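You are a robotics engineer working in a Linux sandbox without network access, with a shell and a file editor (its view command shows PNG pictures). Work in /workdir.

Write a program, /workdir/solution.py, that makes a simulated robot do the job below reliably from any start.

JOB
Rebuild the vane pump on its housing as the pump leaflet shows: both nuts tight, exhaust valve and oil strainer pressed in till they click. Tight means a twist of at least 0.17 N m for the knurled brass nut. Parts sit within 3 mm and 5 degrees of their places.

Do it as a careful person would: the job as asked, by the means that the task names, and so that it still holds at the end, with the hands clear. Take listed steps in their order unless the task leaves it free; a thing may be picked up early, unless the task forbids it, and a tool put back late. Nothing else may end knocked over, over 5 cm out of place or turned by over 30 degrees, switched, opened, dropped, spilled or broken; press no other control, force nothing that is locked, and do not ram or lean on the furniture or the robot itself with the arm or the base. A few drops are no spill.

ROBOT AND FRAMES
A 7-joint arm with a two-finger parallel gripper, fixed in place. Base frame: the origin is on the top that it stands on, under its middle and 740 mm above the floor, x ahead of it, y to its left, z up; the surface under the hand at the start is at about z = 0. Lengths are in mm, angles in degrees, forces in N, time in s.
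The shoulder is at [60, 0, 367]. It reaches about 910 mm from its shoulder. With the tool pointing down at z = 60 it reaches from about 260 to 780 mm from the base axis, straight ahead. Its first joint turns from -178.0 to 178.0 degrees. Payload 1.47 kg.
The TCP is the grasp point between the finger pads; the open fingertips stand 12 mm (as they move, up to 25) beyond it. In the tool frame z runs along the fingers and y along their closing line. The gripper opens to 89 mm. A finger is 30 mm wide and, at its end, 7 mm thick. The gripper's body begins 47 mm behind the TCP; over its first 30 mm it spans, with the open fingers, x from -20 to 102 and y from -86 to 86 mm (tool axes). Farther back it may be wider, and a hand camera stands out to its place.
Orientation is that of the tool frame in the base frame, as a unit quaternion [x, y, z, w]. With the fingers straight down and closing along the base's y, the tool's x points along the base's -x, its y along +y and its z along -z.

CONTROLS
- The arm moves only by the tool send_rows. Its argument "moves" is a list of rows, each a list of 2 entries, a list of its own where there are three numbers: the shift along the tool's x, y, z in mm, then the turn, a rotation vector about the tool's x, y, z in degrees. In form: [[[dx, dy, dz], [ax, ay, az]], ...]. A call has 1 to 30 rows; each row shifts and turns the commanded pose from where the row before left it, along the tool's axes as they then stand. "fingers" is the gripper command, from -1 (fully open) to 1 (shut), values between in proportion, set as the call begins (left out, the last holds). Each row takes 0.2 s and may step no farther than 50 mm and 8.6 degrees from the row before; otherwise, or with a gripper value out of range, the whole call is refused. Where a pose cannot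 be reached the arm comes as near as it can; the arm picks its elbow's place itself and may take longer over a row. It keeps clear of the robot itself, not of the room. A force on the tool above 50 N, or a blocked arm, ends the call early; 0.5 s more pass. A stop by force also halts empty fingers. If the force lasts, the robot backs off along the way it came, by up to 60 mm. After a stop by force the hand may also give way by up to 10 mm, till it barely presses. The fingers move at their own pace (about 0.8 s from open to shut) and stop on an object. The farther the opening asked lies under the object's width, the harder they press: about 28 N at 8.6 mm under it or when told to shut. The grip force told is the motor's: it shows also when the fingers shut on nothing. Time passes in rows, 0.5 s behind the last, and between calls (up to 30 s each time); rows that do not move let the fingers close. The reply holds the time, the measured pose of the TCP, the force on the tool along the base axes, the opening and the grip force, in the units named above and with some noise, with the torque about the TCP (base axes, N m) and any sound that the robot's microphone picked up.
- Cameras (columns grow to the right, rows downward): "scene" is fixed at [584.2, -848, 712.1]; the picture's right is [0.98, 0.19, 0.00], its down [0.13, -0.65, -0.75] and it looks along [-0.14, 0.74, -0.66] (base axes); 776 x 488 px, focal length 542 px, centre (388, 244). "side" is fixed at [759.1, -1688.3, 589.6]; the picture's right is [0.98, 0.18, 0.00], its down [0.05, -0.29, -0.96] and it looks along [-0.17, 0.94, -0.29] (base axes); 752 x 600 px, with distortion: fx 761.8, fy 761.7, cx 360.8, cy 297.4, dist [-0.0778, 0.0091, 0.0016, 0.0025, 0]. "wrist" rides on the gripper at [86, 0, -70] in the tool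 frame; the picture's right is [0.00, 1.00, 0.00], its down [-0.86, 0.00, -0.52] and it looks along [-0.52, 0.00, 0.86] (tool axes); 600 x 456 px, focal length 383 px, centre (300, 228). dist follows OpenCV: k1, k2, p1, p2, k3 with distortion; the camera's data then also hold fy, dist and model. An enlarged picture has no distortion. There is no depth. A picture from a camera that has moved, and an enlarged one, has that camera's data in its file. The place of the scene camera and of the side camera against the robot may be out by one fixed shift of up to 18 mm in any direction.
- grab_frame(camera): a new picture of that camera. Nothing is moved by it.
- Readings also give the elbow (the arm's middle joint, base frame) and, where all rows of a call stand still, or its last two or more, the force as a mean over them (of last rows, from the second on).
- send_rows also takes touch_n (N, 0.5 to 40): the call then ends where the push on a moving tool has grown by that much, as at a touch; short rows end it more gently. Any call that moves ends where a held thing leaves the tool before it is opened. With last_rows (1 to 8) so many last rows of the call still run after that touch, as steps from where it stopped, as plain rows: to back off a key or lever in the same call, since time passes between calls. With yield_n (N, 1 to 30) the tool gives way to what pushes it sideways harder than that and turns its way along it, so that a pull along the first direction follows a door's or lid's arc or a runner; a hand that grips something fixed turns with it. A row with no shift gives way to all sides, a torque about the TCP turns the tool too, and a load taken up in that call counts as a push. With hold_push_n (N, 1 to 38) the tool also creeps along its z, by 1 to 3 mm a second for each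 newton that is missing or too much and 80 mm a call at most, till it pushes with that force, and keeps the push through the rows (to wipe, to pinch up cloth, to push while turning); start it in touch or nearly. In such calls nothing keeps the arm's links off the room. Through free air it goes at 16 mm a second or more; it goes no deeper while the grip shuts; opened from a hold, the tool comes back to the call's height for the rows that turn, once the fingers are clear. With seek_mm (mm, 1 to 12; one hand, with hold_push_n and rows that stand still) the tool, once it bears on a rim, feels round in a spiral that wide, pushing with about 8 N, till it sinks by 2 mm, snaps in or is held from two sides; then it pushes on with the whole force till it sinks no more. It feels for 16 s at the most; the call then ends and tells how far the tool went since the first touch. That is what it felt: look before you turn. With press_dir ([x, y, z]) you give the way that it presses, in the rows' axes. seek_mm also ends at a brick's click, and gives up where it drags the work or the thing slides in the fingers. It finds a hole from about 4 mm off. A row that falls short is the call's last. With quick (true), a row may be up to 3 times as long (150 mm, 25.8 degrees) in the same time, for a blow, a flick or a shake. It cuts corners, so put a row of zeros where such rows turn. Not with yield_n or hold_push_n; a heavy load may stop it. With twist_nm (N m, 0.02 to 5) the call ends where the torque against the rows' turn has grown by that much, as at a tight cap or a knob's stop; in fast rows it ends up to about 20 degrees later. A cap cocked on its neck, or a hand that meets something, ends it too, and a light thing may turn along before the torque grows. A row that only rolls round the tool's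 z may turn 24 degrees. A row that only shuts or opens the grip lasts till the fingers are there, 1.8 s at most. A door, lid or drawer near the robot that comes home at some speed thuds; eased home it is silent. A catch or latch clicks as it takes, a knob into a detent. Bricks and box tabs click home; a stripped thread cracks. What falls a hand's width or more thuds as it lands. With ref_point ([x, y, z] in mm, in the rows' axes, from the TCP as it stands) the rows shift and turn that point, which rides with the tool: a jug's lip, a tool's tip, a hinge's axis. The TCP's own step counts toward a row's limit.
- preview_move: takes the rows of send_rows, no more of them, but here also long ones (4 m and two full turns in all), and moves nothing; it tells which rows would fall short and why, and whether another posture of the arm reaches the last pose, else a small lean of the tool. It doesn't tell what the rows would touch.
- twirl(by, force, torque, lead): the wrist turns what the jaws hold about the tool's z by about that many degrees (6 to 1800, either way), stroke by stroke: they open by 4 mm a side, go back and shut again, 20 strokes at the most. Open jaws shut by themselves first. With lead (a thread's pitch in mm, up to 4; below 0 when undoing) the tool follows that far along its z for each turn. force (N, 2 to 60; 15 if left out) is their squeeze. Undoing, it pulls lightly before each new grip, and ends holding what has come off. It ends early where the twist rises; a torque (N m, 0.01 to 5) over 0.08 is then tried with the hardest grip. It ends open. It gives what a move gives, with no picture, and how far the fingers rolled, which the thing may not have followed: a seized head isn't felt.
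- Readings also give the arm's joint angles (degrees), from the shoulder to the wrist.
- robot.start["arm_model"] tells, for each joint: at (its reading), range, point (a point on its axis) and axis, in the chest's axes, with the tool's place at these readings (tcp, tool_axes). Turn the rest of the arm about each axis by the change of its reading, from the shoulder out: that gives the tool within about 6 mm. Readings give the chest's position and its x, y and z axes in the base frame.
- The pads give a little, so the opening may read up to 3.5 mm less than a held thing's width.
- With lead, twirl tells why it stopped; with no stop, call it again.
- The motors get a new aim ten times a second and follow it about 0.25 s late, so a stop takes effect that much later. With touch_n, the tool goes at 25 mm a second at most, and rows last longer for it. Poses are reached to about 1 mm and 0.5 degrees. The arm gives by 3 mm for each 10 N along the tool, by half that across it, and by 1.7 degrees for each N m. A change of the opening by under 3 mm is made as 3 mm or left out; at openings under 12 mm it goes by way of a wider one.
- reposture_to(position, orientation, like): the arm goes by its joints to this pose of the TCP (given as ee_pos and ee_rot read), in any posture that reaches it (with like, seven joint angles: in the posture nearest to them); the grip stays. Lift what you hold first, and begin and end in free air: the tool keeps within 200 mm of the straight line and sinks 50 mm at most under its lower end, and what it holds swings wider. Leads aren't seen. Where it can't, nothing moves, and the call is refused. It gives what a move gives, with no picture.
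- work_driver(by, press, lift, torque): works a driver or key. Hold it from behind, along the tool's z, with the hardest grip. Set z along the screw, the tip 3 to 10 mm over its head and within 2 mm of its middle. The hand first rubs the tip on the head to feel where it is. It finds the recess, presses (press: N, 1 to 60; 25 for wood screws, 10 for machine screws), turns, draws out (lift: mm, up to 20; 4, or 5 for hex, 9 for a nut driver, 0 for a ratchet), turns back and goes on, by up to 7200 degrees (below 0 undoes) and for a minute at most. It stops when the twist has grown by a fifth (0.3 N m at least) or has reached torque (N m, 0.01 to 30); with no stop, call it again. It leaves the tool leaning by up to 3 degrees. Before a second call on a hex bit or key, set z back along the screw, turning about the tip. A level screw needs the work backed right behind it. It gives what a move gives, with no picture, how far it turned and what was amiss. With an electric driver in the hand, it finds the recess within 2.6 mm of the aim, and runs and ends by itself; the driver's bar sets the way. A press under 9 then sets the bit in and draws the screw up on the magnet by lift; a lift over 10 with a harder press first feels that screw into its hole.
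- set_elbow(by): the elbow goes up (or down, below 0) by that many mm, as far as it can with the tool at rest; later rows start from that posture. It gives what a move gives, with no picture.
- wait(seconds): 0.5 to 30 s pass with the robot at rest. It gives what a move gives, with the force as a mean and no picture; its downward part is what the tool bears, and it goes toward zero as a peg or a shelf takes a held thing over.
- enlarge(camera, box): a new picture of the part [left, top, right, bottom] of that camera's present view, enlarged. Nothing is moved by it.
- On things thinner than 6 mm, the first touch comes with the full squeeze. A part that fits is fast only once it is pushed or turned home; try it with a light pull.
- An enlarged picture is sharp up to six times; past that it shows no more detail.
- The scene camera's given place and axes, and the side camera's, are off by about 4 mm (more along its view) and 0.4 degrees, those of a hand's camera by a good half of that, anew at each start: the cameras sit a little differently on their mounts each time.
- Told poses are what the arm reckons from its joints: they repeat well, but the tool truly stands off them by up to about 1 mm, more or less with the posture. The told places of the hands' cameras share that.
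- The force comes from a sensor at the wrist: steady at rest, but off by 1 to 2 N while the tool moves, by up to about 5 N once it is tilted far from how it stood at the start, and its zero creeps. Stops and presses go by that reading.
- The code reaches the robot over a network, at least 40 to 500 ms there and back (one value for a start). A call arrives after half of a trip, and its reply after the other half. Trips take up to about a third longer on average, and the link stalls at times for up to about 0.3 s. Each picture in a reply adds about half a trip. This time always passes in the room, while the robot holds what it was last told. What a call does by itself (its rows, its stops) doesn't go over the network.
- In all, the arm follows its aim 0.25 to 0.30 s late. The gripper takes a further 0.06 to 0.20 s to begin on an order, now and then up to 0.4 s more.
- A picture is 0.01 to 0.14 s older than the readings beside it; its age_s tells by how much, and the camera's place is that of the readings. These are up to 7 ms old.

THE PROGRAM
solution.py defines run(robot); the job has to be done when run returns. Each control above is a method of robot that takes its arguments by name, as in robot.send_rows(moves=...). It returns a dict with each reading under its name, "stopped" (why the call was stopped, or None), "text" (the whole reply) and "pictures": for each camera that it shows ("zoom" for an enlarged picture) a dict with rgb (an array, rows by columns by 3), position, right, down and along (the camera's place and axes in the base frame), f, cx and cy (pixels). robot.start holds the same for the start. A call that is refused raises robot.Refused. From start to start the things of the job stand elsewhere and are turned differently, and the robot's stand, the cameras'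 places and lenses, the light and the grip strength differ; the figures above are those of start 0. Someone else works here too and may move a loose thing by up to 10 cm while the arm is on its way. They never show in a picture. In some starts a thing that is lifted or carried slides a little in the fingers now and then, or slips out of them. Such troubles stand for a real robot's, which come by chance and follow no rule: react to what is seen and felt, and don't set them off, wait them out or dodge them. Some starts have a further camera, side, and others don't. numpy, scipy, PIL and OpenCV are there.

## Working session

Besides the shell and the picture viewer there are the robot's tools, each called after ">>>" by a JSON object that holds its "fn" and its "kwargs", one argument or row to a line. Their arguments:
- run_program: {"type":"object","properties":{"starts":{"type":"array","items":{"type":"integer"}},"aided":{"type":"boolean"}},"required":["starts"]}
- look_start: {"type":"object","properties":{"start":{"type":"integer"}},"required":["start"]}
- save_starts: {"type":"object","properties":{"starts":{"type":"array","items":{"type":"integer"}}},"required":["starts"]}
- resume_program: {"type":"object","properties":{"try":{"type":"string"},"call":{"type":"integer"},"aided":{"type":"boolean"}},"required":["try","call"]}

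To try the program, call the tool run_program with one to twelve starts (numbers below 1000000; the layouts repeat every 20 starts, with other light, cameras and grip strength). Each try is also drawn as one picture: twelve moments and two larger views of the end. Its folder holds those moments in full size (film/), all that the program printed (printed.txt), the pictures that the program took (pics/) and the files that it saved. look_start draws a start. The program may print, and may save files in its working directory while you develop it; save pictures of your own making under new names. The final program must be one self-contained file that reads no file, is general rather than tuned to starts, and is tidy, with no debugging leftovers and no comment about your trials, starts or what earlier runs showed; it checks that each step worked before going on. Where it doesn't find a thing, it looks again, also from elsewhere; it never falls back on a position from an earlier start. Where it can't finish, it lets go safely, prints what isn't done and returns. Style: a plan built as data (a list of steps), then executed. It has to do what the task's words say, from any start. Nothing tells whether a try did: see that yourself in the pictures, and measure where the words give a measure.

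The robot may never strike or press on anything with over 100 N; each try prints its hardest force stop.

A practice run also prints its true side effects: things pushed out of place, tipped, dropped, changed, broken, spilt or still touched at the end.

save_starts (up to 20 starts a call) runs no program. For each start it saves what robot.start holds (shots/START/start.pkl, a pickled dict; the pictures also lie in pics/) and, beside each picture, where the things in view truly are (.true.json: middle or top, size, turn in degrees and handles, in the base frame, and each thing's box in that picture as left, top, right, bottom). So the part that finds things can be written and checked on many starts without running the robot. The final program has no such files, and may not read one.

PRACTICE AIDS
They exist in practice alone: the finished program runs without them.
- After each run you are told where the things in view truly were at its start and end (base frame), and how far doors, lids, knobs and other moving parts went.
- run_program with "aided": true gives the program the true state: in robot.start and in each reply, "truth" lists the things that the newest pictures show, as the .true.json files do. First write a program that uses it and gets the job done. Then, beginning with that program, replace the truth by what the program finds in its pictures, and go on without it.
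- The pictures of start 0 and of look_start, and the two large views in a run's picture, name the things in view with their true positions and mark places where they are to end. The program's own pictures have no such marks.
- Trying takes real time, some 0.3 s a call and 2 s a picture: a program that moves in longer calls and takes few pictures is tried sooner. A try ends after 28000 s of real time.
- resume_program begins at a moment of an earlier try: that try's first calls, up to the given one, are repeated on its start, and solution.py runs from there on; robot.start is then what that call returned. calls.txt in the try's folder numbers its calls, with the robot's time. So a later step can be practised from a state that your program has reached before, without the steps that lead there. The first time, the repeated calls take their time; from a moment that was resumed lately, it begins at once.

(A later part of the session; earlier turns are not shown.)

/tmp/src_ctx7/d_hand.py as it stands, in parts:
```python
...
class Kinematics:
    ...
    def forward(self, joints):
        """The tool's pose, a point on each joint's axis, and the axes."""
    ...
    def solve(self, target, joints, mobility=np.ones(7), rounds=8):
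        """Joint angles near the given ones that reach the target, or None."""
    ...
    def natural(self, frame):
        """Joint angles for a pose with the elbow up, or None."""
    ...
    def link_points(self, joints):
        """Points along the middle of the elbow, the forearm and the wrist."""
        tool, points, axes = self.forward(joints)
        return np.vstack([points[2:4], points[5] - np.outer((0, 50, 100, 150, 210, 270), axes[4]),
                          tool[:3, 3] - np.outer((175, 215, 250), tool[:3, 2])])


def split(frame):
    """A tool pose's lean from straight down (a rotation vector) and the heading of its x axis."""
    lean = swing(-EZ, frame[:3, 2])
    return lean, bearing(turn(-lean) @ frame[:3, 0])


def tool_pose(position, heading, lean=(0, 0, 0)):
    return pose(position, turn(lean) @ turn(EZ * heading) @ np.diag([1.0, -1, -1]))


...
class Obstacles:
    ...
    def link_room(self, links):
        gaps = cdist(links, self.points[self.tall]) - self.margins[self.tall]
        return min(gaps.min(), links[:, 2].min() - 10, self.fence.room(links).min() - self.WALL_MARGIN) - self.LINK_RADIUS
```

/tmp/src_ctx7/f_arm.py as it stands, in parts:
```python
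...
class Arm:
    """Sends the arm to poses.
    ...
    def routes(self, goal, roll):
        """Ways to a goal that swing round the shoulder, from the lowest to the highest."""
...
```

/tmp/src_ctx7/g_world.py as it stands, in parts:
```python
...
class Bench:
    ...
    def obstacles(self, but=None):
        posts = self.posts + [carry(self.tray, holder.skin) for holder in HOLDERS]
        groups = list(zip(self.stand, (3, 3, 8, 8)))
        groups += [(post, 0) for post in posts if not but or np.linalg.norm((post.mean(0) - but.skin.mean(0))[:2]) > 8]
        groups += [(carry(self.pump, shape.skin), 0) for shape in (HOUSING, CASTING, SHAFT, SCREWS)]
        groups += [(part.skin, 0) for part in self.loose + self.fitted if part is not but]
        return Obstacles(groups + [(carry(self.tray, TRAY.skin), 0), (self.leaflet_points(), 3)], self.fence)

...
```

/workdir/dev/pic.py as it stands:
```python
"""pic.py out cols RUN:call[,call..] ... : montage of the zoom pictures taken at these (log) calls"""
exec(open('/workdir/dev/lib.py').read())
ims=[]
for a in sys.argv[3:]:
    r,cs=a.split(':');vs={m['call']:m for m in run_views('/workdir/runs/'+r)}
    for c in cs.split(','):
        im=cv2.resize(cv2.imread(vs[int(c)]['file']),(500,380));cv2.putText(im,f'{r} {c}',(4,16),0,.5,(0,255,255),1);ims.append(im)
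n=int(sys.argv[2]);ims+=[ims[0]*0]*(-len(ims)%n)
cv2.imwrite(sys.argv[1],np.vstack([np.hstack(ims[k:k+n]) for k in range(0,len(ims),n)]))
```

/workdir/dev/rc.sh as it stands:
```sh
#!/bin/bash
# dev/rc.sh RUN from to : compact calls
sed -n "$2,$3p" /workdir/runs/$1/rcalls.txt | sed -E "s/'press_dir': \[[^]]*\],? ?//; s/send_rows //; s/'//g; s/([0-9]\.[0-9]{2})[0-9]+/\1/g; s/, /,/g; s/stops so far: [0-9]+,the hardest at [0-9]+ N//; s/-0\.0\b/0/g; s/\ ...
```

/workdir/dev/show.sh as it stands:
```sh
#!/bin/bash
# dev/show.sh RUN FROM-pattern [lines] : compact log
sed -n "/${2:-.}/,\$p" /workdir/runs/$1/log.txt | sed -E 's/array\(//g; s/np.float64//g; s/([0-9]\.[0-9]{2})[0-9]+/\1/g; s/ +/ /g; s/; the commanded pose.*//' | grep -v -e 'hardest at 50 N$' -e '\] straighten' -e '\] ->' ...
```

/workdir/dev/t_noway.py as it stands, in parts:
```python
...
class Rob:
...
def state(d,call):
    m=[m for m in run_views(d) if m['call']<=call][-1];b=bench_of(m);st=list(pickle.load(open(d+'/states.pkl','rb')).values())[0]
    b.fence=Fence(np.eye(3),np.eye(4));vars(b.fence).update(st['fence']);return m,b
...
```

```bash
cd /workdir && W=330 dev/rc.sh 025_start52 244 250; echo; W=330 dev/rc.sh 025_start46 331 336; echo;  W=200 dev/show.sh 025_start46 "===== tall ring" 75 | grep -v -e worm -e saw
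```

```text
244 {fingers: -0.61,rows: 3,sum: [0,0,0,0,0,0]} [57.5,279.9,18] [0.5,-1,0.6] [0.11,0.04,0] 81.6 26.6 [66.6,24.7,14.2,156.9,-24,7.4,44.8] 
245 {rows: 8,sum: [-6.3,0,-44.6,0,0,0]} [57.2,280.1,63.3] [-0.1,0,-2.7] [0.01,-0.03,-0.02] 81.6 27 [53,13.3,30.7,160.1,-12.5,16.2,36.6] 
246 {rows: 4,sum: [-1.4,0,-9.7,0,0,0]} [56.9,279.8,72.8] [-0.1,-0.3,-3] [0.05,-0.02,-0.03] 81.6 26.9 [50.4,10.7,34.5,160.7,-8.3,18.1,33.7] 
247 grab_frame {camera: scene} 
248 preview_move {rows: 20,sum: [618.2,75.2,-13.1,22.7,0,197.6]} every row is in reach
249 {rows: 30,sum: [551.2,70.2,-177.7,21,0.5,183.5]} [455.4,-81.3,190.7] [-0.3,-0.3,-2.8] [0.04,-0.04,-0.03] 81.6 26.9 [-16.9,-0.9,3,144.1,12,34.2,101.9] 
250 {rows: 9,sum: [64.7,-31.2,119.5,1.7,-0.5,14.1]} [449.6,-137.6,63.4] [-0.1,-0.4,-2.4] [0.07,0,-0.02] 81.6 27.1 [-23.3,22.9,4.3,142,26.2,12,94.7] 

331 {fingers: 0.01,rows: 4,sum: [0,0,0,0,0,0]} [50.9,254.4,24.5] [-0.3,-0.6,1] [0.08,0.02,0.02] 53.6 26.5 [90.7,19.9,0.1,162.2,-6.3,5.9,1.8] 
332 {rows: 8,sum: [-6.3,0,-44.6,0,0,0]} [50.6,253.9,69.9] [-0.1,0,-2.2] [0,-0.01,0.01] 53.6 25.6 [87.9,6.6,3.7,164.8,-3.5,16.6,-0.3] 
333 {rows: 4,sum: [-1.3,0,-9.4,0,0,0]} [51.1,254.4,79.1] [-0.3,0,-2.2] [0.01,-0.05,0.02] 53.6 26.3 [87.6,4,4.2,165.1,-2.6,19,-1.1] 
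334 grab_frame {camera: scene} 
335 preview_move {rows: 9,sum: [158.1,33.4,34.2,-6.1,0,-44.8]} every row is in reach
336 {rows: 9,sum: [151.8,33.4,-10.4,-6.1,0,-44.8]} [16.7,409.3,68.2] [0.1,-0.3,-2.2] [0.05,0.02,0.02] 53.6 26.1 [90.2,24.3,6.6,134.4,-17.7,28.6,-28] 

[144 268s] ===== tall ring
[144 268s] fetch False
[145 268s] restage 0 [0]
[148 275s] grasp tall ring 13 [-0. 0. 10.94] pick 8.0 106.32 place 8.0 -13.68
[149 275s] hover [182.38 154.32 12.98] [-0.42 -0.29 -0.02] 0.85
[152 285s] gripped 3.2 0.1 [ 0. 0. -0.1] err [ 0.58 -0.03 -0.49]
[153 287s] TROUBLE the fingers did not close on the tall ring as they should
[156 291s] fetch False
[162 302s] verify tall ring [146.31 233.21 12.99] 0 0.0 0.95 True
[165 314s] grasp tall ring 81.6 [0. 0. 6.87] pick 16.0 75.12 place 16.0 -179.6
[166 314s] hover [146.04 232.56 13. ] [-0.28 -0.65 0.01] 0.87
[169 322s] gripped 81.2 25.7 [-0.6 0. 0.9] err [0.5 0.28 0.17]
[173 330s] held [-0.08 0. 0.02] [-0. 0. -0.1] 0.06
[173 330s] slid? [ 2.37 -0. 8.36] [ 0. -0.5 -0.36] 0.1
[173 330s] pump [0.01 0.04 0.03] 0.11 0.7
[175 335s] lower [ 0.31 0.09 78.78] [ 0.4 0.3 -0.5] True
[176 336s] remedy work_in 75.98 [-1.2 -0.3 -0.1]
[178 337s] held [0.14 0.05 0.19] [-0. 0.02 -0.07] 0.1
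[178 337s] slid? [0.99 0.01 2.26] [-0. 0.56 -0.11] 0.13
[178 337s] remedy measure_hold 75.88 [ 0.6 0.3 -0.3]
[187 347s] remedy work_in 74.77 [-2. 1.2 6.6]
[189 366s] > send_rows the tool went since the first touch: [1.0, -3.9, -11.1] | stopped in row 3: it sank and bears again, or is held from two sides
[189 366s] remedy seek 63.51 [0.6 0.3 0. ]
[192 370s] remedy work_in 60.21 [ 1.1 -0.9 1.5]
[194 376s] > send_rows the tool went since the first touch: [2.0, -5.6, -9.1] | stopped in row 3: it sank and bears again, or is held from two sides
[194 376s] remedy seek 48.48 [ 0.4 -0.1 -0.2]
[196 379s] remedy work_in 46.28 [ 1. -0.5 -0.2]
[199 382s] remedy work_in 44.88 [-0.2 -1.1 3.1]
[201 384s] held [ 0.22 -0.02 -0.03] [ 0. -0.02 -0.1 ] 0.05
[201 384s] slid? [-0.72 0.02 -2.84] [0. 0.8 0.23] 0.14
[201 384s] remedy measure_hold 42.78 [ 0.9 -1. -0.3]
[202 385s] down 44.08 [ 5.65 -11.4 44.17] [ 0.7 0.2 -0.5]
[202 385s] TROUBLE the tall ring does not go in
[204 388s] noway [453.8 -12.34 73.77] ([ 0.11, -16. , 0. ]), -179.60) [ -4.03 19.66 1.53 155.73 -1.51 -11.37 178.44] [ 37. -8.5 8.8 160.2 -23.7 19.9 -116.2]
[209 401s] held [-0.2 -0.01 -0.24] [ 0. -0.02 0.17] 0.05
[209 401s] slid? [-0.27 -0.02 -1.19] [ 0. 0.26 -0.54] 0.1
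[211 405s] lower [-0.03 0.58 12.87] [-0.3 -0.2 -2.1] True
[218 414s] pump [ 0. -0.75 -0.12] -0.05 0.48
[218 414s] sight 0 [0. 0. 0. 0. 0. 0.] 0.0 0.0
[221 418s] pump [ 0.09 -0.17 0.06] 0.03 0.73
[221 418s] sight 0 [ 0.45 -0.33 0. 0. 0. -0.43] 0.1 0.71
[224 425s] pump [-0.01 -0.28 0.16] -0.04 0.82
[224 425s] sight 0 [-0.08 1.56 -0.01 0. 0. 0.24] 0.23 0.74
[224 425s] pump [-0.01 -0.28 0.17] -0.04 0.82
[224 425s] sight 2.0 [ 0.14 -0. -0.03 0. 0. 0.92] 0.09 0.74
[224 425s] pump [-0.01 -0.28 0.17] -0.04 0.82
[224 425s] sight 4.0 [ 0.33 0.13 -0.02 0. 0. 0.35] 0.11 0.78
[224 425s] pump [-0.01 -0.28 0.18] -0.04 0.82
[224 425s] sight 6.0 [ 0.53 0.27 -0.01 0. 0. -0.38] 0.09 0.79
[224 425s] pump [-0.01 -0.28 0.18] -0.04 0.81
[224 425s] sight 8.0 [-0.3 -0.54 -0.01 0. 0. 0.22] 0.08 0.81
[224 425s] pump [-0. -0.28 0.18] -0.04 0.81
[224 425s] sight 10.0 [ 0.46 0.13 -0.01 0. 0. 0.18] 0.09 0.8
[224 425s] pump [-0.01 -0.27 0.18] -0.04 0.81
[224 425s] sight 12.0 [ 0.22 0.09 -0.01 0. 0. 0.78] 0.11 0.79
[224 425s] pump [-0.01 -0.27 0.19] -0.04 0.81
[224 425s] sight 14.0 [ 0.3 -0.23 -0. 0. 0. 0.37] 0.08 0.8
```

```bash
cd /workdir; python3 dev/pic.py v/m.png 3 025_start46:162,166,173,178,201,209
```

```text
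(no output)
```

View /workdir/v/m.png

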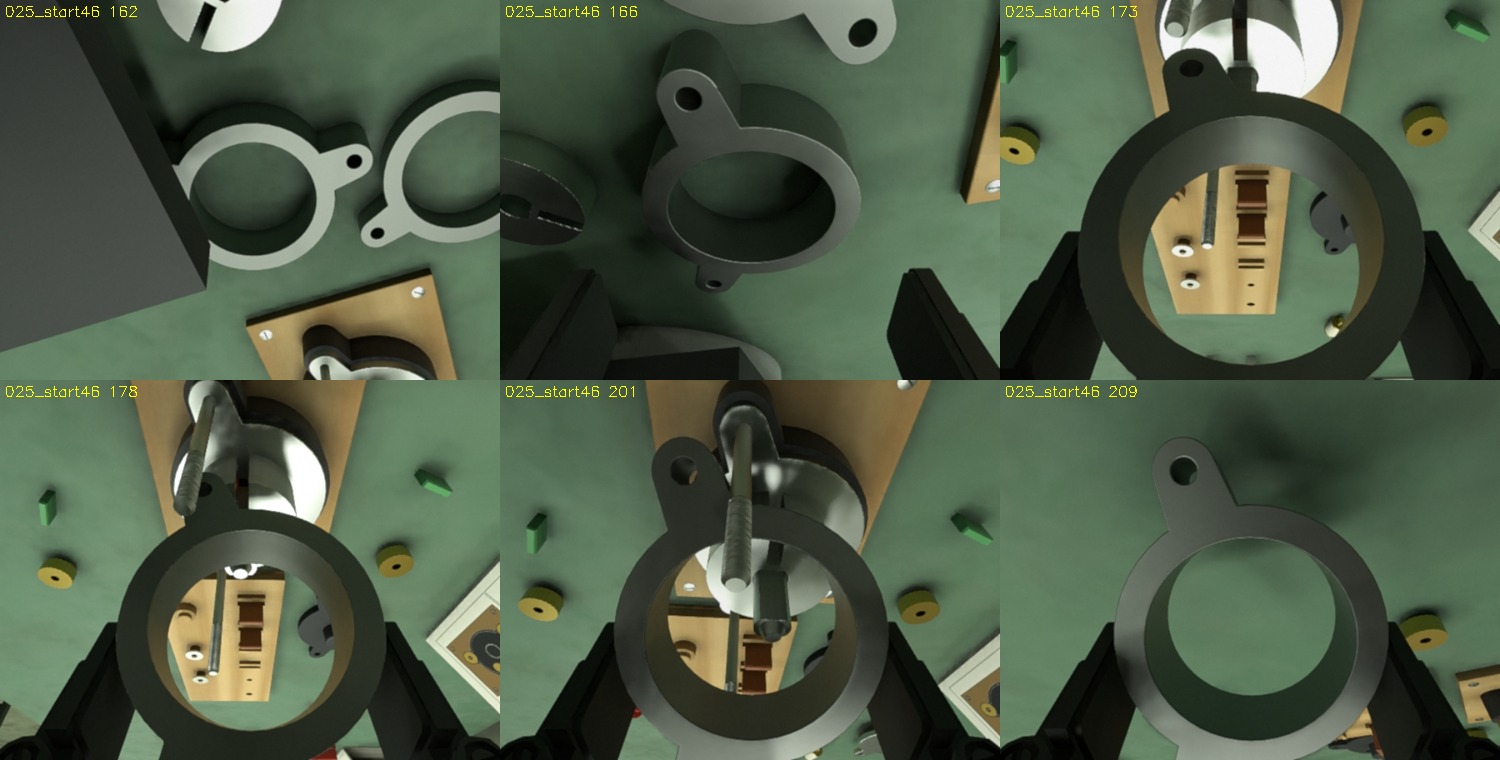

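```bash
cd /workdir; W=250 dev/rc.sh 025_start46 169 173; for s in 47 53; do W=200 dev/show.sh 025_start$s "." 2000 | grep -B4 -A9 "TROUBLE" | grep -v saw; done
```

```text
169 {fingers: -0.61,rows: 3,sum: [0,0,0,0,0,0]} [147.3,235.2,28.7] [-0.9,-0.2,1.1] [0.12,-0.14,-0.02] 81.2 25.7 [53.5,20.7,12.3,156.3,-20.6,20.5,10.7] 
170 {rows: 8,sum: [-12.4,0,-43.3,0,0,0]} [147.1,235.1,73] [-1.4,-1,-7] [0.1,-0.14,0.03] 81.2 25.8 [48.8,9.2,19.7,158.8,-10.7,28.8,3.5] 
171 preview_move {rows: 24,sum: [-59.6,109.9,19.2,-18.8,0,-103.8]} every row is in reach
172 {rows: 22,sum: [-86.9,109.9,-75.9,-18.8,0,-103.8]} [308.7,255.2,161.7] [0,-0.4,-5.1] [0.08,-0.04,0.02] 81.2 25.7 [41,-6.3,6.1,159.1,-34.7,19.4,-101] 
173 enlarge {camera: wrist,box: [67,75,533,429]} 
[168 311s] restage 2 [0]
[171 322s] grasp brown vane 5 [-11. 0. 16.11] pick 64.0 -9.46 place 26.0 -100.0
[172 322s] hover [ 190.36 -617.34 22.01] [-1.93 -1. 0. ] 0.86
[174 326s] TROUBLE the fingers met something beside the brown vane
[175 328s] fetch False
[178 332s] verify brown vane [ 199.64 -577.31 24.65] 0 0.0 0.68 True
[180 336s] grasp brown vane 5 [ 4. 0. 16.11] pick 0.0 -12.41 place 0.0 -90.53
[181 336s] hover [ 198.18 -577.35 24.65] [-1.46 -0.03 0. ] 0.9
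[184 343s] gripped 4.8 26.6 [-0.3 0.2 0.7] err [ 0.32 -0.18 0.08]
[188 349s] held [-0.02 0.03 0.01] [-0. -0. 0.05] 0.85
[188 349s] pump [-0.25 -0.22 -0.08] -0.06 0.89
--
[239 439s] ===== short rotor
[239 439s] fetch False
[243 447s] grasp short rotor 54 [ 0. 0. 11.25] pick 0.0 -62.97 place 0.0 -70.2
[244 447s] hover [ 310.64 -111.13 7.92] [-0.44 -0.35 0.02] 1.0
[246 450s] TROUBLE the fingers met something beside the short rotor
[247 452s] fetch False
[250 455s] noway [319.15 -76.64 211.75] ([ 3.08, -8.46, 0. ]), -160.00) [-17.85 -36.81 -2.23 171.35 7.16 38.72 134.9 ] [-31.4 -11.8 -5.3 133.7 5.9 64.6 40.6]
[250 455s] noway [326.59 -89.53 211.75] ([ 5.79, -6.89, 0. ]), -140.0) [-20.74 -30.82 -2.62 167.05 10.39 40.11 109.22] [-31.4 -11.8 -5.3 133.7 5.9 64.6 40.6]
[253 460s] verify short rotor [359.4 -62.62 7.91] 0 0.0 0.96 True
[255 464s] grasp short rotor 54 [ 0. 0. 11.25] pick 0.0 -64.22 place 0.0 -70.2
[256 464s] hover [358.71 -62.58 7.93] [-0.69 0.05 0.01] 1.0
--
[529 1211s] restage 2 []
[532 1220s] grasp exhaust valve 0 [-4.7 18.82 20.38] pick 44.0 -105.0 place 44.0 -105.0
[533 1220s] hover [ 451.99 -693.35 8.67] [ 0.15 0.12 -0. ] 0.84
[535 1225s] TROUBLE the fingers met something beside the exhaust valve
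[536 1226s] fetch False
[542 1234s] verify exhaust valve [ 451.78 -693.47 8.64] 2 0.0 0.9 True
[543 1234s] restage 2 []
[545 1242s] grasp exhaust valve 0 [-4.7 18.83 20.37] pick 44.0 -105.0 place 44.0 -105.0
[546 1242s] hover [ 452.14 -693.33 8.63] [ 0.36 0.14 -0. ] 0.85
[550 1252s] shoved [-72.44 19.41 0. ] [-71.8 19. 0.4] [0.2 0.1 0.1]
[156 275s] restage 2 [0]
[158 281s] grasp brown vane 5 [-11. 0. 16.11] pick 64.0 52.57 place 26.0 -60.0
[159 281s] hover [ 438.37 -267.88 22. ] [-0.08 -0.61 0. ] 0.68
[161 285s] TROUBLE the fingers met something beside the brown vane
[162 287s] fetch False
[165 291s] verify brown vane [ 474.93 -305.26 14.5 ] 1 0.0 0.08 True
[168 297s] verify brown vane [ 435.97 -270.27 24.65] 0 0.0 0.73 True
[170 303s] grasp brown vane 5 [-4. 0. 16.11] pick 0.0 52.63 place 0.0 -44.9
[171 303s] hover [ 436.5 -269.79 24.65] [0.54 0.49 0. ] 0.93
[174 309s] gripped 5.3 26.8 [ 0. -0.2 -0.2] err [0.39 0.51 0.21]
[178 316s] held [-0.35 0. -0.13] [ 0. -0. -0.] 0.2
```

```bash
cd /workdir && for s in 47 53; do W=200 dev/show.sh 025_start$s "." 2000 | grep -E "brown" | head -22; echo; done; cat dev/pic.py | head -30
```

```text
[27 36s] saw brown vane [ 191.55 -612.18 24.65] 0 0.0 0.91
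[27 36s] saw brown vane [ 200.84 -573.35 24.65] 0 0.0 0.78
[51 96s] saw brown vane [ 199.86 -579.31 22. ] 2 0.0 0.79
[51 96s] saw brown vane [ 242.56 -371.42 18. ] 2 0.0 0.79
[164 308s] ===== brown vane
[167 311s] verify brown vane [ 192.29 -616.33 22. ] 2 0.0 0.61 True
[167 311s] saw brown vane [ 192.29 -616.33 22. ] 2 0.0 1.61
[167 311s] saw brown vane [ 199.74 -578.32 26.09] 0 6.92 0.81
[171 322s] grasp brown vane 5 [-11. 0. 16.11] pick 64.0 -9.46 place 26.0 -100.0
[174 326s] TROUBLE the fingers met something beside the brown vane
[178 332s] verify brown vane [ 199.64 -577.31 24.65] 0 0.0 0.68 True
[178 332s] saw brown vane [ 199.64 -577.31 24.65] 0 0.0 1.68
[178 332s] saw brown vane [ 189.98 -616.67 24.65] 0 0.0 0.82
[180 336s] grasp brown vane 5 [ 4. 0. 16.11] pick 0.0 -12.41 place 0.0 -90.53
[193 361s] ===== brown vane
[196 364s] verify brown vane [ 189.94 -616.7 24.64] 0 0.0 0.78 True
[196 364s] saw brown vane [ 189.94 -616.7 24.64] 0 0.0 1.78
[198 370s] grasp brown vane 5 [-4. 0. 16.11] pick 0.0 -14.85 place 0.0 -90.53

[27 37s] saw brown vane [ 434.71 -263.8 24.65] 0 0.0 0.92
[27 37s] saw brown vane [ 474.35 -303.84 14.5 ] 1 0.0 0.68
[30 47s] saw brown vane [ 469.68 -291.76 24.65] 0 0.0 0.98
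[30 47s] saw brown vane [ 437.67 -267.98 24.65] 0 0.0 0.81
[132 231s] ===== brown vane
[135 235s] verify brown vane [ 469.69 -292.61 24.64] 0 0.0 0.81 True
[135 235s] saw brown vane [ 469.69 -292.61 24.64] 0 0.0 1.81
[135 235s] saw brown vane [ 437.69 -268.78 26.2 ] 0 7.38 0.73
[139 246s] grasp brown vane 5 [ 4. 0. 16.11] pick 0.0 -123.66 place 0.0 -44.9
[152 271s] ===== brown vane
[155 275s] verify brown vane [ 438.45 -267.27 22. ] 2 0.0 0.66 True
[155 275s] saw brown vane [ 438.45 -267.27 22. ] 2 0.0 1.66
[158 281s] grasp brown vane 5 [-11. 0. 16.11] pick 64.0 52.57 place 26.0 -60.0
[161 285s] TROUBLE the fingers met something beside the brown vane
[165 291s] verify brown vane [ 474.93 -305.26 14.5 ] 1 0.0 0.08 True
[165 291s] saw brown vane [ 436.64 -269.51 25.77] 0 3.9 0.82
[168 297s] verify brown vane [ 435.97 -270.27 24.65] 0 0.0 0.73 True
[168 297s] saw brown vane [ 435.97 -270.27 24.65] 0 0.0 1.73
[170 303s] grasp brown vane 5 [-4. 0. 16.11] pick 0.0 52.63 place 0.0 -44.9

"""pic.py out cols RUN:call[,call..] ... : montage of the zoom pictures taken at these (log) calls"""
exec(open('/workdir/dev/lib.py').read())
ims=[]
for a in sys.argv[3:]:
    r,cs=a.split(':');vs={m['call']:m for m in run_views('/workdir/runs/'+r)}
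    for c in cs.split(','):
        im=cv2.resize(cv2.imread(vs[int(c)]['file']),(500,380));cv2.putText(im,f'{r} {c}',(4,16),0,.5,(0,255,255),1);ims.append(im)
n=int(sys.argv[2]);ims+=[ims[0]*0]*(-len(ims)%n)
cv2.imwrite(sys.argv[1],np.vstack([np.hstack(ims[k:k+n]) for k in range(0,len(ims),n)]))
```

```bash
cd /workdir && cat src/e_vision.py | sed -n 1,215p
```

```text
# ---------------------------------------------------------------- pictures

def log_colour(rgb):
    """Logarithms of red / green, blue / green and green."""
    red, green, blue = np.moveaxis(np.log(rgb.astype(np.float32) + 6), -1, 0)
    return np.dstack([red - green, blue - green, green])


class Camera:
    """What is learnt of a camera: the error of its told pose, and the bench's colour in it."""

    def __init__(self, picture):
        self.error = np.zeros(6)
        colours = log_colour(cv2.blur(picture["rgb"], (5, 5)))[::4, ::4].reshape(-1, 3)
        greenish = (colours[:, :2] < -0.1).all(1) & (colours[:, 0] < np.percentile(colours[:, 0], 8) + 0.08)
        self.bench = np.median(colours[greenish] if greenish.any() else colours, 0)[:2]


class View:
    """One picture. screens are the (solid, pose) pairs known to stand in its way."""

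    def __init__(self, picture, camera):
        axes = np.column_stack([picture[key] for key in ("right", "down", "along")])
        self.told = pose(picture["position"], Rotation.from_matrix(axes).as_matrix())
        self.camera, self.screens = camera, []
        self.focal, self.centre = picture["f"], np.array([picture["cx"], picture["cy"]]) - 0.5
        self.rgb = np.ascontiguousarray(picture["rgb"])
        self.size = np.array(self.rgb.shape[1::-1])
        self.tone = cv2.GaussianBlur(np.sqrt(self.rgb.astype(np.float32) + 8), (0, 0), 0.8)
        self.grain = float(np.median(np.linalg.norm(self.tone[::3, 2:] - self.tone[::3, :-2], axis=2)))
        self.colour = log_colour(cv2.GaussianBlur(self.rgb, (0, 0), 1.0))
        self.colour[..., :2] -= camera.bench
        self.fields = {}

    @property
    def frame(self):
        return self.told @ nudged(np.eye(4), self.camera.error)

    @property
    def tool(self):
        """The tool's pose, for a picture from the hand's camera."""
        return self.told @ inverse(CAMERA)

    @property
    def eye(self):
        return self.frame[:3, 3]

    def project(self, points):
        local = carry(inverse(self.frame), points)
        return local[..., :2] / local[..., 2:].clip(1e-3) * self.focal + self.centre

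    def ground(self, pixels, height=0.0):
        """Where the rays of these pixels meet a level plane."""
        flat = (np.asarray(pixels, float) - self.centre) / self.focal
        rays = at_height(flat, 1.0) @ self.frame[:3, :3].T
        return self.eye + rays * (height - self.eye[2]) / rays[..., 2:].clip(None, -1e-3)

    def scale(self, point):
        """Pixels to the millimetre at a point."""
        return self.focal / max(carry(inverse(self.frame), point)[2], 1.0)

    def holds(self, pixels, border=3):
        return ((pixels >= border) & (pixels <= self.size - 1 - border)).all(-1)

    def shows(self, points, border=3):
        seen = self.holds(self.project(points), border)
        for solid, frame in self.screens:
            back = inverse(frame)
            seen[seen] = ~solid.hides(carry(back, points[seen]), carry(back, self.eye))
        return seen

    def sample(self, image, points):
        cell = np.rint(self.project(points).clip(0, self.size - 1)).astype(int)
        return image[cell[..., 1], cell[..., 0]]

    def tinted(self, tint):
        tint = np.asarray(tint)
        return ((self.colour[..., :2] > tint[:, 0]) & (self.colour[..., :2] < tint[:, 1])).all(2)

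    def field(self, shrink):
        """Edge directions as double-angle vectors of length up to 1, in a picture shrunk that many times."""
        if shrink not in self.fields:
            tone = cv2.resize(self.tone, None, fx=1 / shrink, fy=1 / shrink, interpolation=cv2.INTER_AREA)
            gx, gy = cv2.Sobel(tone, -1, 1, 0) / 4, cv2.Sobel(tone, -1, 0, 1) / 4
            xx, yy, xy = (gx * gx).sum(2), (gy * gy).sum(2), (gx * gy).sum(2)
            field = np.dstack([xx - yy, 2 * xy]) / (xx + yy + max(0.7, 4 * self.grain) ** 2)[..., None]
            self.fields[shrink] = cv2.GaussianBlur(field, (0, 0), 0.7)
        return self.fields[shrink]

    def outline(self, shape, frame, exact=True):
        """The shape's edges that can be seen: their points, pixels and normals in the picture."""
        eye = carry(inverse(frame), self.eye)
        local, tangents = shape.edges(eye)
        points = carry(frame, local)
        if exact:
            seen = self.shows(points)
            seen[seen] = ~shape.hides(local[seen], eye)
            points, tangents = points[seen], tangents[seen]
        pixels = self.project(points)
        along = unit(self.project(points + 0.1 * tangents @ frame[:3, :3].T) - pixels)
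        return points, pixels, along[:, ::-1] * (1, -1)

    def edge_offsets(self, pixels, normals, reach):
        """Distance along each normal to the likeliest edge within reach, and that edge's weight."""
        steps = np.arange(-int(reach) - 2, int(reach) + 3.0)
        across = pixels[:, None] + steps[:, None] * normals[:, None]
        profile = 0
        for side in (-2, -1, 0, 1, 2):
            at = np.float32(across + side * (normals[:, ::-1] * (-1, 1))[:, None])
            profile = profile + cv2.remap(self.tone, at, None, cv2.INTER_LINEAR, borderMode=cv2.BORDER_REPLICATE) / 5
        slope = np.linalg.norm(profile[:, 2:] - profile[:, :-2], axis=2)
        before, here, after, steps = slope[:, :-2], slope[:, 1:-1], slope[:, 2:], steps[2:-2]
        peaks = here * ((here >= before) & (here >= after) & (here > max(0.25, 2.0 * self.grain)))
        best = np.arange(len(pixels)), (np.sqrt(peaks) * np.exp(-(steps / reach) ** 2)).argmax(1)
        fine = 0.5 * (before[best] - after[best]) / (before[best] - 2 * here[best] + after[best] - 1e-6)
        return steps[best[1]] + fine.clip(-0.5, 0.5), np.minimum(peaks[best] / 1.2, 1.0)


# ---------------------------------------------------------------- fitting shapes to pictures

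def edge_equations(view, shape, frame, reach):
    """Linear equations, in pixels, for a change of the shape's pose (6) and of the camera's error (6)."""
    points, pixels, normals = view.outline(shape, frame)
    if len(points) == 0:
        return np.zeros((0, 12)), np.zeros(0), np.zeros(0)
    offsets, weights = view.edge_offsets(pixels, normals, reach)
    local = carry(inverse(view.frame), points)
    pull = np.column_stack([normals, -(normals * local[:, :2]).sum(1) / local[:, 2]]) * view.focal / local[:, 2:]
    push = pull @ view.frame[:3, :3].T
    return np.hstack([push, np.radians(np.cross(points - frame[:3, 3], push)),
                      -pull, -np.radians(np.cross(local, pull))]), offsets, weights


def fit(views, shape, frame, slack, reach=2.0, camera_slack=None):
    """Moves a shape's pose till its edges lie on those of the pictures.

    slack says how far the pose may be out: six sizes (shift, turn) in base axes, or a matrix
    with such a change in each column. With camera_slack, the camera's error is fitted too.
    """
    slack = np.diag(slack) if np.ndim(slack) == 1 else slack
    basis = np.zeros((12, 12))
    basis[:6, :6] = slack
    if camera_slack is not None:
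        basis[6:, 6:] = np.diag(camera_slack)
    total = np.zeros(12)
    span = np.clip(reach * views[0].scale(frame[:3, 3]), 3, 45)
    for pixels in np.append(np.geomspace(span, 2.5, 3 + int(np.log2(span))), 2.5):
        parts = [edge_equations(view, shape, frame, pixels) for view in views]
        rows, offsets, weights = (np.concatenate(column) for column in zip(*parts))
        rows, step = rows @ basis, np.zeros(12)
        for width in np.geomspace(pixels / 2, max(0.6, pixels / 8), 5):
            trust = weights / (1 + ((offsets - rows @ step) / width) ** 2) / (1 + width) ** 2
            step = np.linalg.solve(rows.T * trust @ rows + np.eye(12), rows.T * trust @ offsets - total)
        total += step
        frame = nudged(frame, (basis @ step)[:6])
        views[0].camera.error += (basis @ step)[6:]
    return frame


def agreement(view, shape, frame, fewest=20):
    """The share of a shape's visible edges that the picture has in the same place."""
    points, pixels, normals = view.outline(shape, frame)
    if len(points) == 0:
        return 0.0
    near = max(1.0, 0.25 * view.scale(frame[:3, 3]))
    offsets, weights = view.edge_offsets(pixels, normals, 2 * near + 1)
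    return float(((abs(offsets) < near) * np.minimum(3 * weights, 1)).sum() / max(len(points), fewest))


def best_matches(view, shape, frames, span, count=3):
    """Slides each pose level by up to span; gives the best matches that are turned differently."""
    middle = carry(frames[0], shape.middle)
    scale = view.scale(middle)
    shrink = max(1, int(round(scale * (0.9 if shape.radius > 25 else 0.55))))
    field = view.field(shrink)
    steps = np.arange(-int(span * scale / shrink) - 1, int(span * scale / shrink) + 2)
    shifts = np.stack(np.meshgrid(steps, steps), -1).reshape(-1, 2)
    flat = isinstance(shape.solids[0], Prism)
    found = []
    for frame in frames:
        _, pixels, normals = view.outline(shape, frame, exact=not flat)
        if len(pixels) < 12:
            continue
        thin = len(pixels) // 110 + 1
        pixels, (nx, ny) = pixels[::thin], normals[::thin].T
        cells = np.rint((pixels + 0.5) / shrink - 0.5).astype(int) + shifts[:, None]
        cells = cells.clip(0, np.array(field.shape[1::-1]) - 1)
        scores = (field[cells[..., 1], cells[..., 0]] * np.stack([nx * nx - ny * ny, 2 * nx * ny], 1)).sum(2).mean(1)
        middle = carry(frame, shape.middle)
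        moved = view.ground(view.project(middle) + shrink * shifts[scores.argmax()], middle[2])
        found.append((scores.max(), shifted(frame, moved - middle)))
    best = []
    for _, frame in sorted(found, key=lambda match: -match[0]):
        if len(best) < count and all(np.linalg.norm(change_between(other, frame)[3:]) > 30 for other in best):
            best.append(frame)
    return best


def circle_centres(view, radii, height, count=6):
    """The likeliest centres of level, concentric circles with these radii."""
    cell = 1.0 if max(radii) > 20 else 0.6
    corners = view.ground(np.array([(0, 0), (1, 0), (0, 1), (1, 1)]) * view.size, height)[:, :2]
    middle = view.ground(view.size / 2, height)[:2]
    low, high = np.maximum(corners.min(0), middle - 300), np.minimum(corners.max(0), middle + 300)
    plane = at_height(grid(low, high, cell), height)
    pixels = np.float32(view.project(plane))
    blur = max(0.1, 0.4 * cell * view.scale(np.append(middle, height)))
    tone = cv2.remap(cv2.GaussianBlur(view.tone, (0, 0), blur), pixels, None, cv2.INTER_LINEAR)
    gx, gy = cv2.Sobel(tone, -1, 1, 0) / 4, cv2.Sobel(tone, -1, 0, 1) / 4
    xx, yy, xy = (gx * gx).sum(2), (gy * gy).sum(2), (gx * gy).sum(2)
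    weight = np.float32(cv2.erode(np.uint8(view.holds(pixels)), np.ones((3, 3))) / (xx + yy + 0.6))
    steps = np.arange(-int(max(radii) / cell) - 3, int(max(radii) / cell) + 4)
    offset = steps + 1j * steps[:, None]
    kernel = sum(np.exp(-0.5 * (abs(offset) - r / cell) ** 2) / np.sqrt(r) for r in radii)
    kernel = kernel / kernel.sum() * np.exp(2j * np.angle(offset))
```

```bash
cd /workdir && cat dev/lib.py; cat dev/hooks.py | head -70; python3 dev/pic.py v/m.png 3 025_start53:30,155,159 025_start47:27,167,172
```

```text
import glob as _g, pickle, json, time, sys
for _f in sorted(_g.glob('/workdir/src/[a-z]_*.py')): exec(compile(open(_f).read(),_f,'exec'))
def load(name):
    p=json.load(open(name+'.json'));p={k:(np.array(v) if isinstance(v,list) else v) for k,v in p.items()};p['rgb']=cv2.imread(name+'.png')[:,:,::-1].copy();return p
def dots(im,uv,c=(0,255,255),r=14):
    for u in uv:
        if abs(u).max()<5000: cv2.circle(im,tuple(np.int32(u*16)),r,c,-1,cv2.LINE_AA,4)
np.set_printoptions(precision=2,suppress=True,linewidth=200)
KINDS={k.name:k for k in list(globals().values()) if isinstance(k,Kind)}
class _Cam: pass
def run_views(d):
    """-> list of (meta, View) of a dev run"""
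    vs=pickle.load(open(d+'/views.pkl','rb'));fs=sorted(_g.glob(d+'/pics/*_zoom.png'),key=lambda f:int(f.split('/')[-1].split('_')[0]));out=[]
    for m,f in zip(vs,fs): m['file']=f;out.append(m)
    return out
def view_of(m,error=None):
    c=_Cam();c.error=(m['error'] if error is None else error).copy();c.bench=m['bench']
    v=View(load(m['file'][:-4]),c);v.screens.append((Hand(m['opening']),v.tool));return v
def bench_of(m):
    b=Bench(np.array([60.,0,367]));b.pump,b.tray,b.leaflet=m['pump'],m['tray'],m['leaflet']
    b.loose=[Part(KINDS[n],f) for n,f in m['loose']];b.fitted=[Part(KINDS[n],f) for n,f in m['fitted']];return b
def note(*a): print(*[round(float(x),2) if isinstance(x,(float,np.floating)) else x for x in a])
def draw(v,items,k=1):
    im=cv2.resize(v.rgb[:,:,::-1],None,fx=k,fy=k,interpolation=cv2.INTER_CUBIC)
    for sh,f in items: dots(im,(v.outline(sh,f)[1]+.5)*k-.5,(255,0,255),10)
    return im

# ======== DEV HOOKS
import time as _time, pickle as _pickle, traceback as _tb
np.set_printoptions(precision=2,suppress=True,linewidth=220)
_log=open('log.txt','w');_calls=open('rcalls.txt','w');_S=dict(n=0,t0=_time.time(),t=0,views=[])
def note(*a):
    if a and isinstance(a[-1],Fitter):
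        f=a[-1];b=f.bench;a=a[:-1]
        _S.setdefault('states',{})[_S['n']]=dict(aim=f.arm.aim,error=f.eyes.wrist.error.copy(),serror=f.eyes.scene.error.copy(),wb=f.eyes.wrist.bench,sb=f.eyes.scene.bench,pump=b.pump,tray=b.tray,leaflet=b.leaflet,fence=vars(b.fence),posts=b.posts,bias=f.arm.bias,promise=np.float16(f.finder.promise),
            loose=[(p.kind.name,p.frame,p.quality,getattr(p.view,'call',None),p.sure) for p in b.loose],fitted=[(p.kind.name,p.frame,p.quality) for p in b.fitted])
        _pickle.dump(_S['states'],open('states.pkl','wb'))
    print(f"[{_S['n']} {_S['t']:.0f}s]",*[round(float(x),2) if isinstance(x,(float,np.floating)) else x for x in a],file=_log,flush=True)
class _Spy:
    def __init__(s,r): s._r=r;s.start=r.start;s.Refused=r.Refused
    def __getattr__(s,name):
        def call(**k):
            _S['n']+=1
            kk={a:b for a,b in k.items() if a!='moves'}
            if 'moves' in k: kk['rows']=len(k['moves']);kk['sum']=np.sum(k['moves'],0).round(1).ravel().tolist()
            try: r=getattr(s._r,name)(**k)
            except s._r.Refused as e:
                print(_S['n'],name,kk,'REFUSED',e,file=_calls,flush=True);note('REFUSED',name,e);raise
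            _S['t']=r.get('time_s',_S['t'])
            if r.get('truth'): _S['truth']=r['truth']
            skip=('stops so far','hardest press','taken','time_s','ee_','wrist_force','moment','opening','grasp_force','joint','elbow','chest','mean force')
            extra=[l for l in r['text'].split('\n') if not l.startswith(skip) and 'cx and cy' not in l]
            extra=' | '.join(extra).replace("the force on the tool changed by as much as was asked; the commanded pose now lies on the row's line, as far along as the tool got",'TOUCH')
            print(_S['n'],name,kk,*[r[x] for x in('ee_pos','wrist_force','moment','opening','grasp_force','joint angles') if x in r],extra,file=_calls,flush=True)
            if extra and not extra.endswith('TOUCH') and not (name=='preview_move' and 'would fall' not in extra): note('  >',name,extra[:260])
            return r
        return call
_snap=Eyes.snap
def _snap2(self,point,radius):
    v=_snap(self,point,radius);v.call=_S['n'];_S['views'].append(dict(call=_S['n'],tool=self.arm.tool,opening=self.arm.opening,point=point,radius=radius,error=self.wrist.error.copy(),bench=self.wrist.bench,told=v.told,f=v.focal,c=v.centre,
        pump=self.bench.pump,tray=self.bench.tray,leaflet=self.bench.leaflet,loose=[(p.kind.name,p.frame) for p in self.bench.loose],fitted=[(p.kind.name,p.frame) for p in self.bench.fitted]))
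    _pickle.dump(_S['views'],open('views.pkl','wb'));return v
Eyes.snap=_snap2
_run=run
def run(robot):
    if 'arm_model' in robot.start and not _S.get('resume'): _pickle.dump(robot.start,open('start.pkl','wb'))
    try: _run(_Spy(robot))
    except BaseException as e: note(_tb.format_exc());print("CRASH",repr(e)[:150])
    finally: note('real',round(_time.time()-_S['t0']),'cpu',round(_time.process_time()),'pics',len(_S['views']))
```

View /workdir/v/m.png

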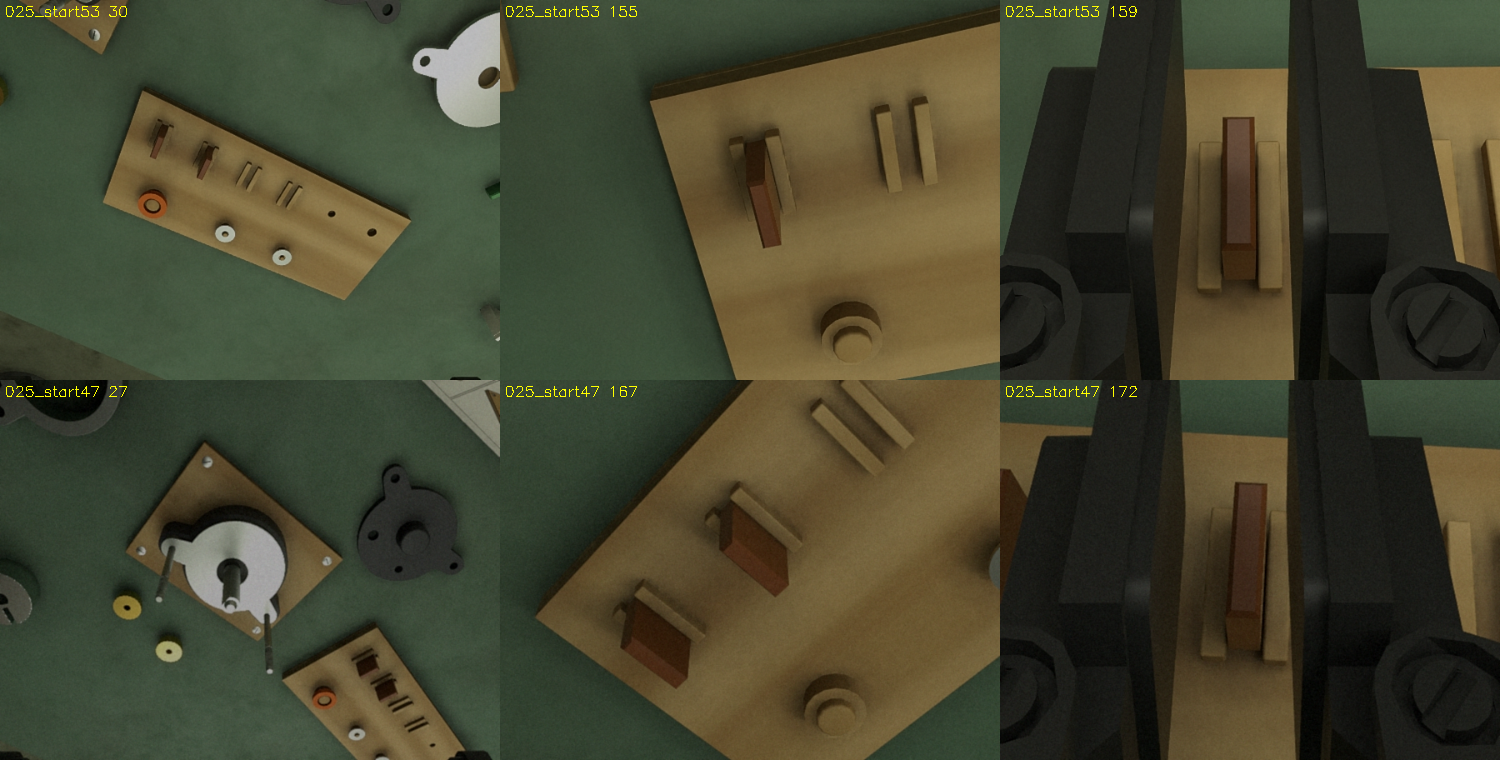

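```bash
cd /workdir; cat > /tmp/dbg.py <<'E'
exec(open('/workdir/dev/t_noway.py').read().split("if __name__")[0])
d='/workdir/runs/025_start58';m,b=state(d,106)
goal=tool_pose([362.63,-73.28,161.17],-44.87,[-11.29,-11.34,0]);j0=np.array([-25.9,-1.7,21.1,174.3,24.9,22.7,-170.6])
a=Arm(Rob(d));a.reading=dict(a.reading);a.reading['joint angles']=j0;a.reading['opening']=81;k=a.kinematics;a.aim=k.forward(j0)[0]
print(k.limits.tolist())
b.loose=[p for p in b.loose if np.linalg.norm((p.middle-a.aim[:3,3])[:2])>30];ob=b.obstacles();jg=k.natural(goal)
for fr in list(a.routes(goal,jg[6]))[1:3]:
    j=j0
    for f in [a.aim]+fr[::3]:
        j=k.solve(f,j,rounds=20);L=k.link_points(j);g=cdist(L,ob.points[ob.tall])-ob.margins[ob.tall];i=np.unravel_index(g.argmin(),g.shape)
        print(np.int32(f[:3,3]),np.int32(j),round(ob.link_room(L)),i[0],np.int32(L[i[0]]),np.int32(ob.points[ob.tall][i[1]]))
    print()
E
OMP_NUM_THREADS=1 python3 /tmp/dbg.py
```

```text
[[-175.0, 175.0], [-116.0, 118.0], [-175.0, 175.0], [-3.0, 181.0], [-175.0, 175.0], [-95.0, 178.0], [-175.0, 175.0]]
[234  -7  73] [ -25   -1   21  174   24   22 -170] 10 4 [211 -11 430] [144  12 430]
[234  -7 102] [ -25  -13   21  175   24   33 -169] -3 4 [194  -4 455] [144  12 430]
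[239  -8 161] [ -26  -32   20  173   22   53 -161] -6 0 [-81  71 613] [-88 127 611]
[254 -13 161] [ -30  -33   25  173   26   50 -142] -13 0 [-78  80 612] [-88 127 611]
[269 -19 161] [ -33  -33   31  173   29   46 -123] -20 0 [-73  88 612] [-88 127 611]
[283 -25 161] [ -37  -33   36  172   33   43 -104] -25 0 [-68  96 612] [-88 127 611]
[298 -32 161] [-40 -33  42 172  36  39 -85] -26 0 [-61 104 612] [-88 127 611]
[312 -40 161] [-45 -32  48 171  40  36 -66] -27 0 [-52 112 613] [-67 143 621]
[326 -48 161] [-49 -32  54 170  44  32 -47] -28 0 [-42 120 613] [-67 143 621]
[340 -57 161] [-54 -32  61 169  48  28 -29] -21 0 [-29 128 614] [-67 143 621]
[353 -66 161] [-60 -32  68 168  53  24 -11] -10 0 [-16 135 615] [-66 144 606]

[234  -7  73] [ -25   -1   21  174   24   22 -170] 10 4 [211 -11 430] [144  12 430]
[255  -7  88] [ -25   -5   21  172   22   26 -167] 12 4 [214  -8 443] [144  12 430]
[318 -10 131] [ -26  -10   23  164   16   33 -159] 41 4 [234  -1 477] [144  12 430]
[360 -14 161] [ -28  -11   25  159   13   36 -148] 65 4 [251   0 497] [144  12 430]
[361 -22 161] [ -31  -12   28  159   13   34 -126] 62 4 [248   0 496] [144  12 430]
[361 -29 161] [ -34  -13   30  160   14   33 -104] 60 4 [245   0 495] [144  12 430]
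[362 -37 161] [-38 -13  34 161  16  32 -82] 57 4 [243   0 494] [144  12 430]
[362 -44 161] [-42 -14  37 161  17  30 -61] 53 0 [  4  51 650] [-69 139 651]
[363 -52 161] [-46 -15  41 162  19  29 -40] 48 0 [  4  58 648] [-69 139 651]
[363 -60 161] [-50 -17  45 162  22  28 -20] 42 0 [  5  67 646] [-69 139 651]
[362 -68 161] [-55 -18  49 163  25  27   0] 37 0 [  6  76 644] [-69 139 651]
[362 -73 161] [-55 -21  54 166  30  20  14] 22 0 [ -1  90 638] [-68 141 636]
```

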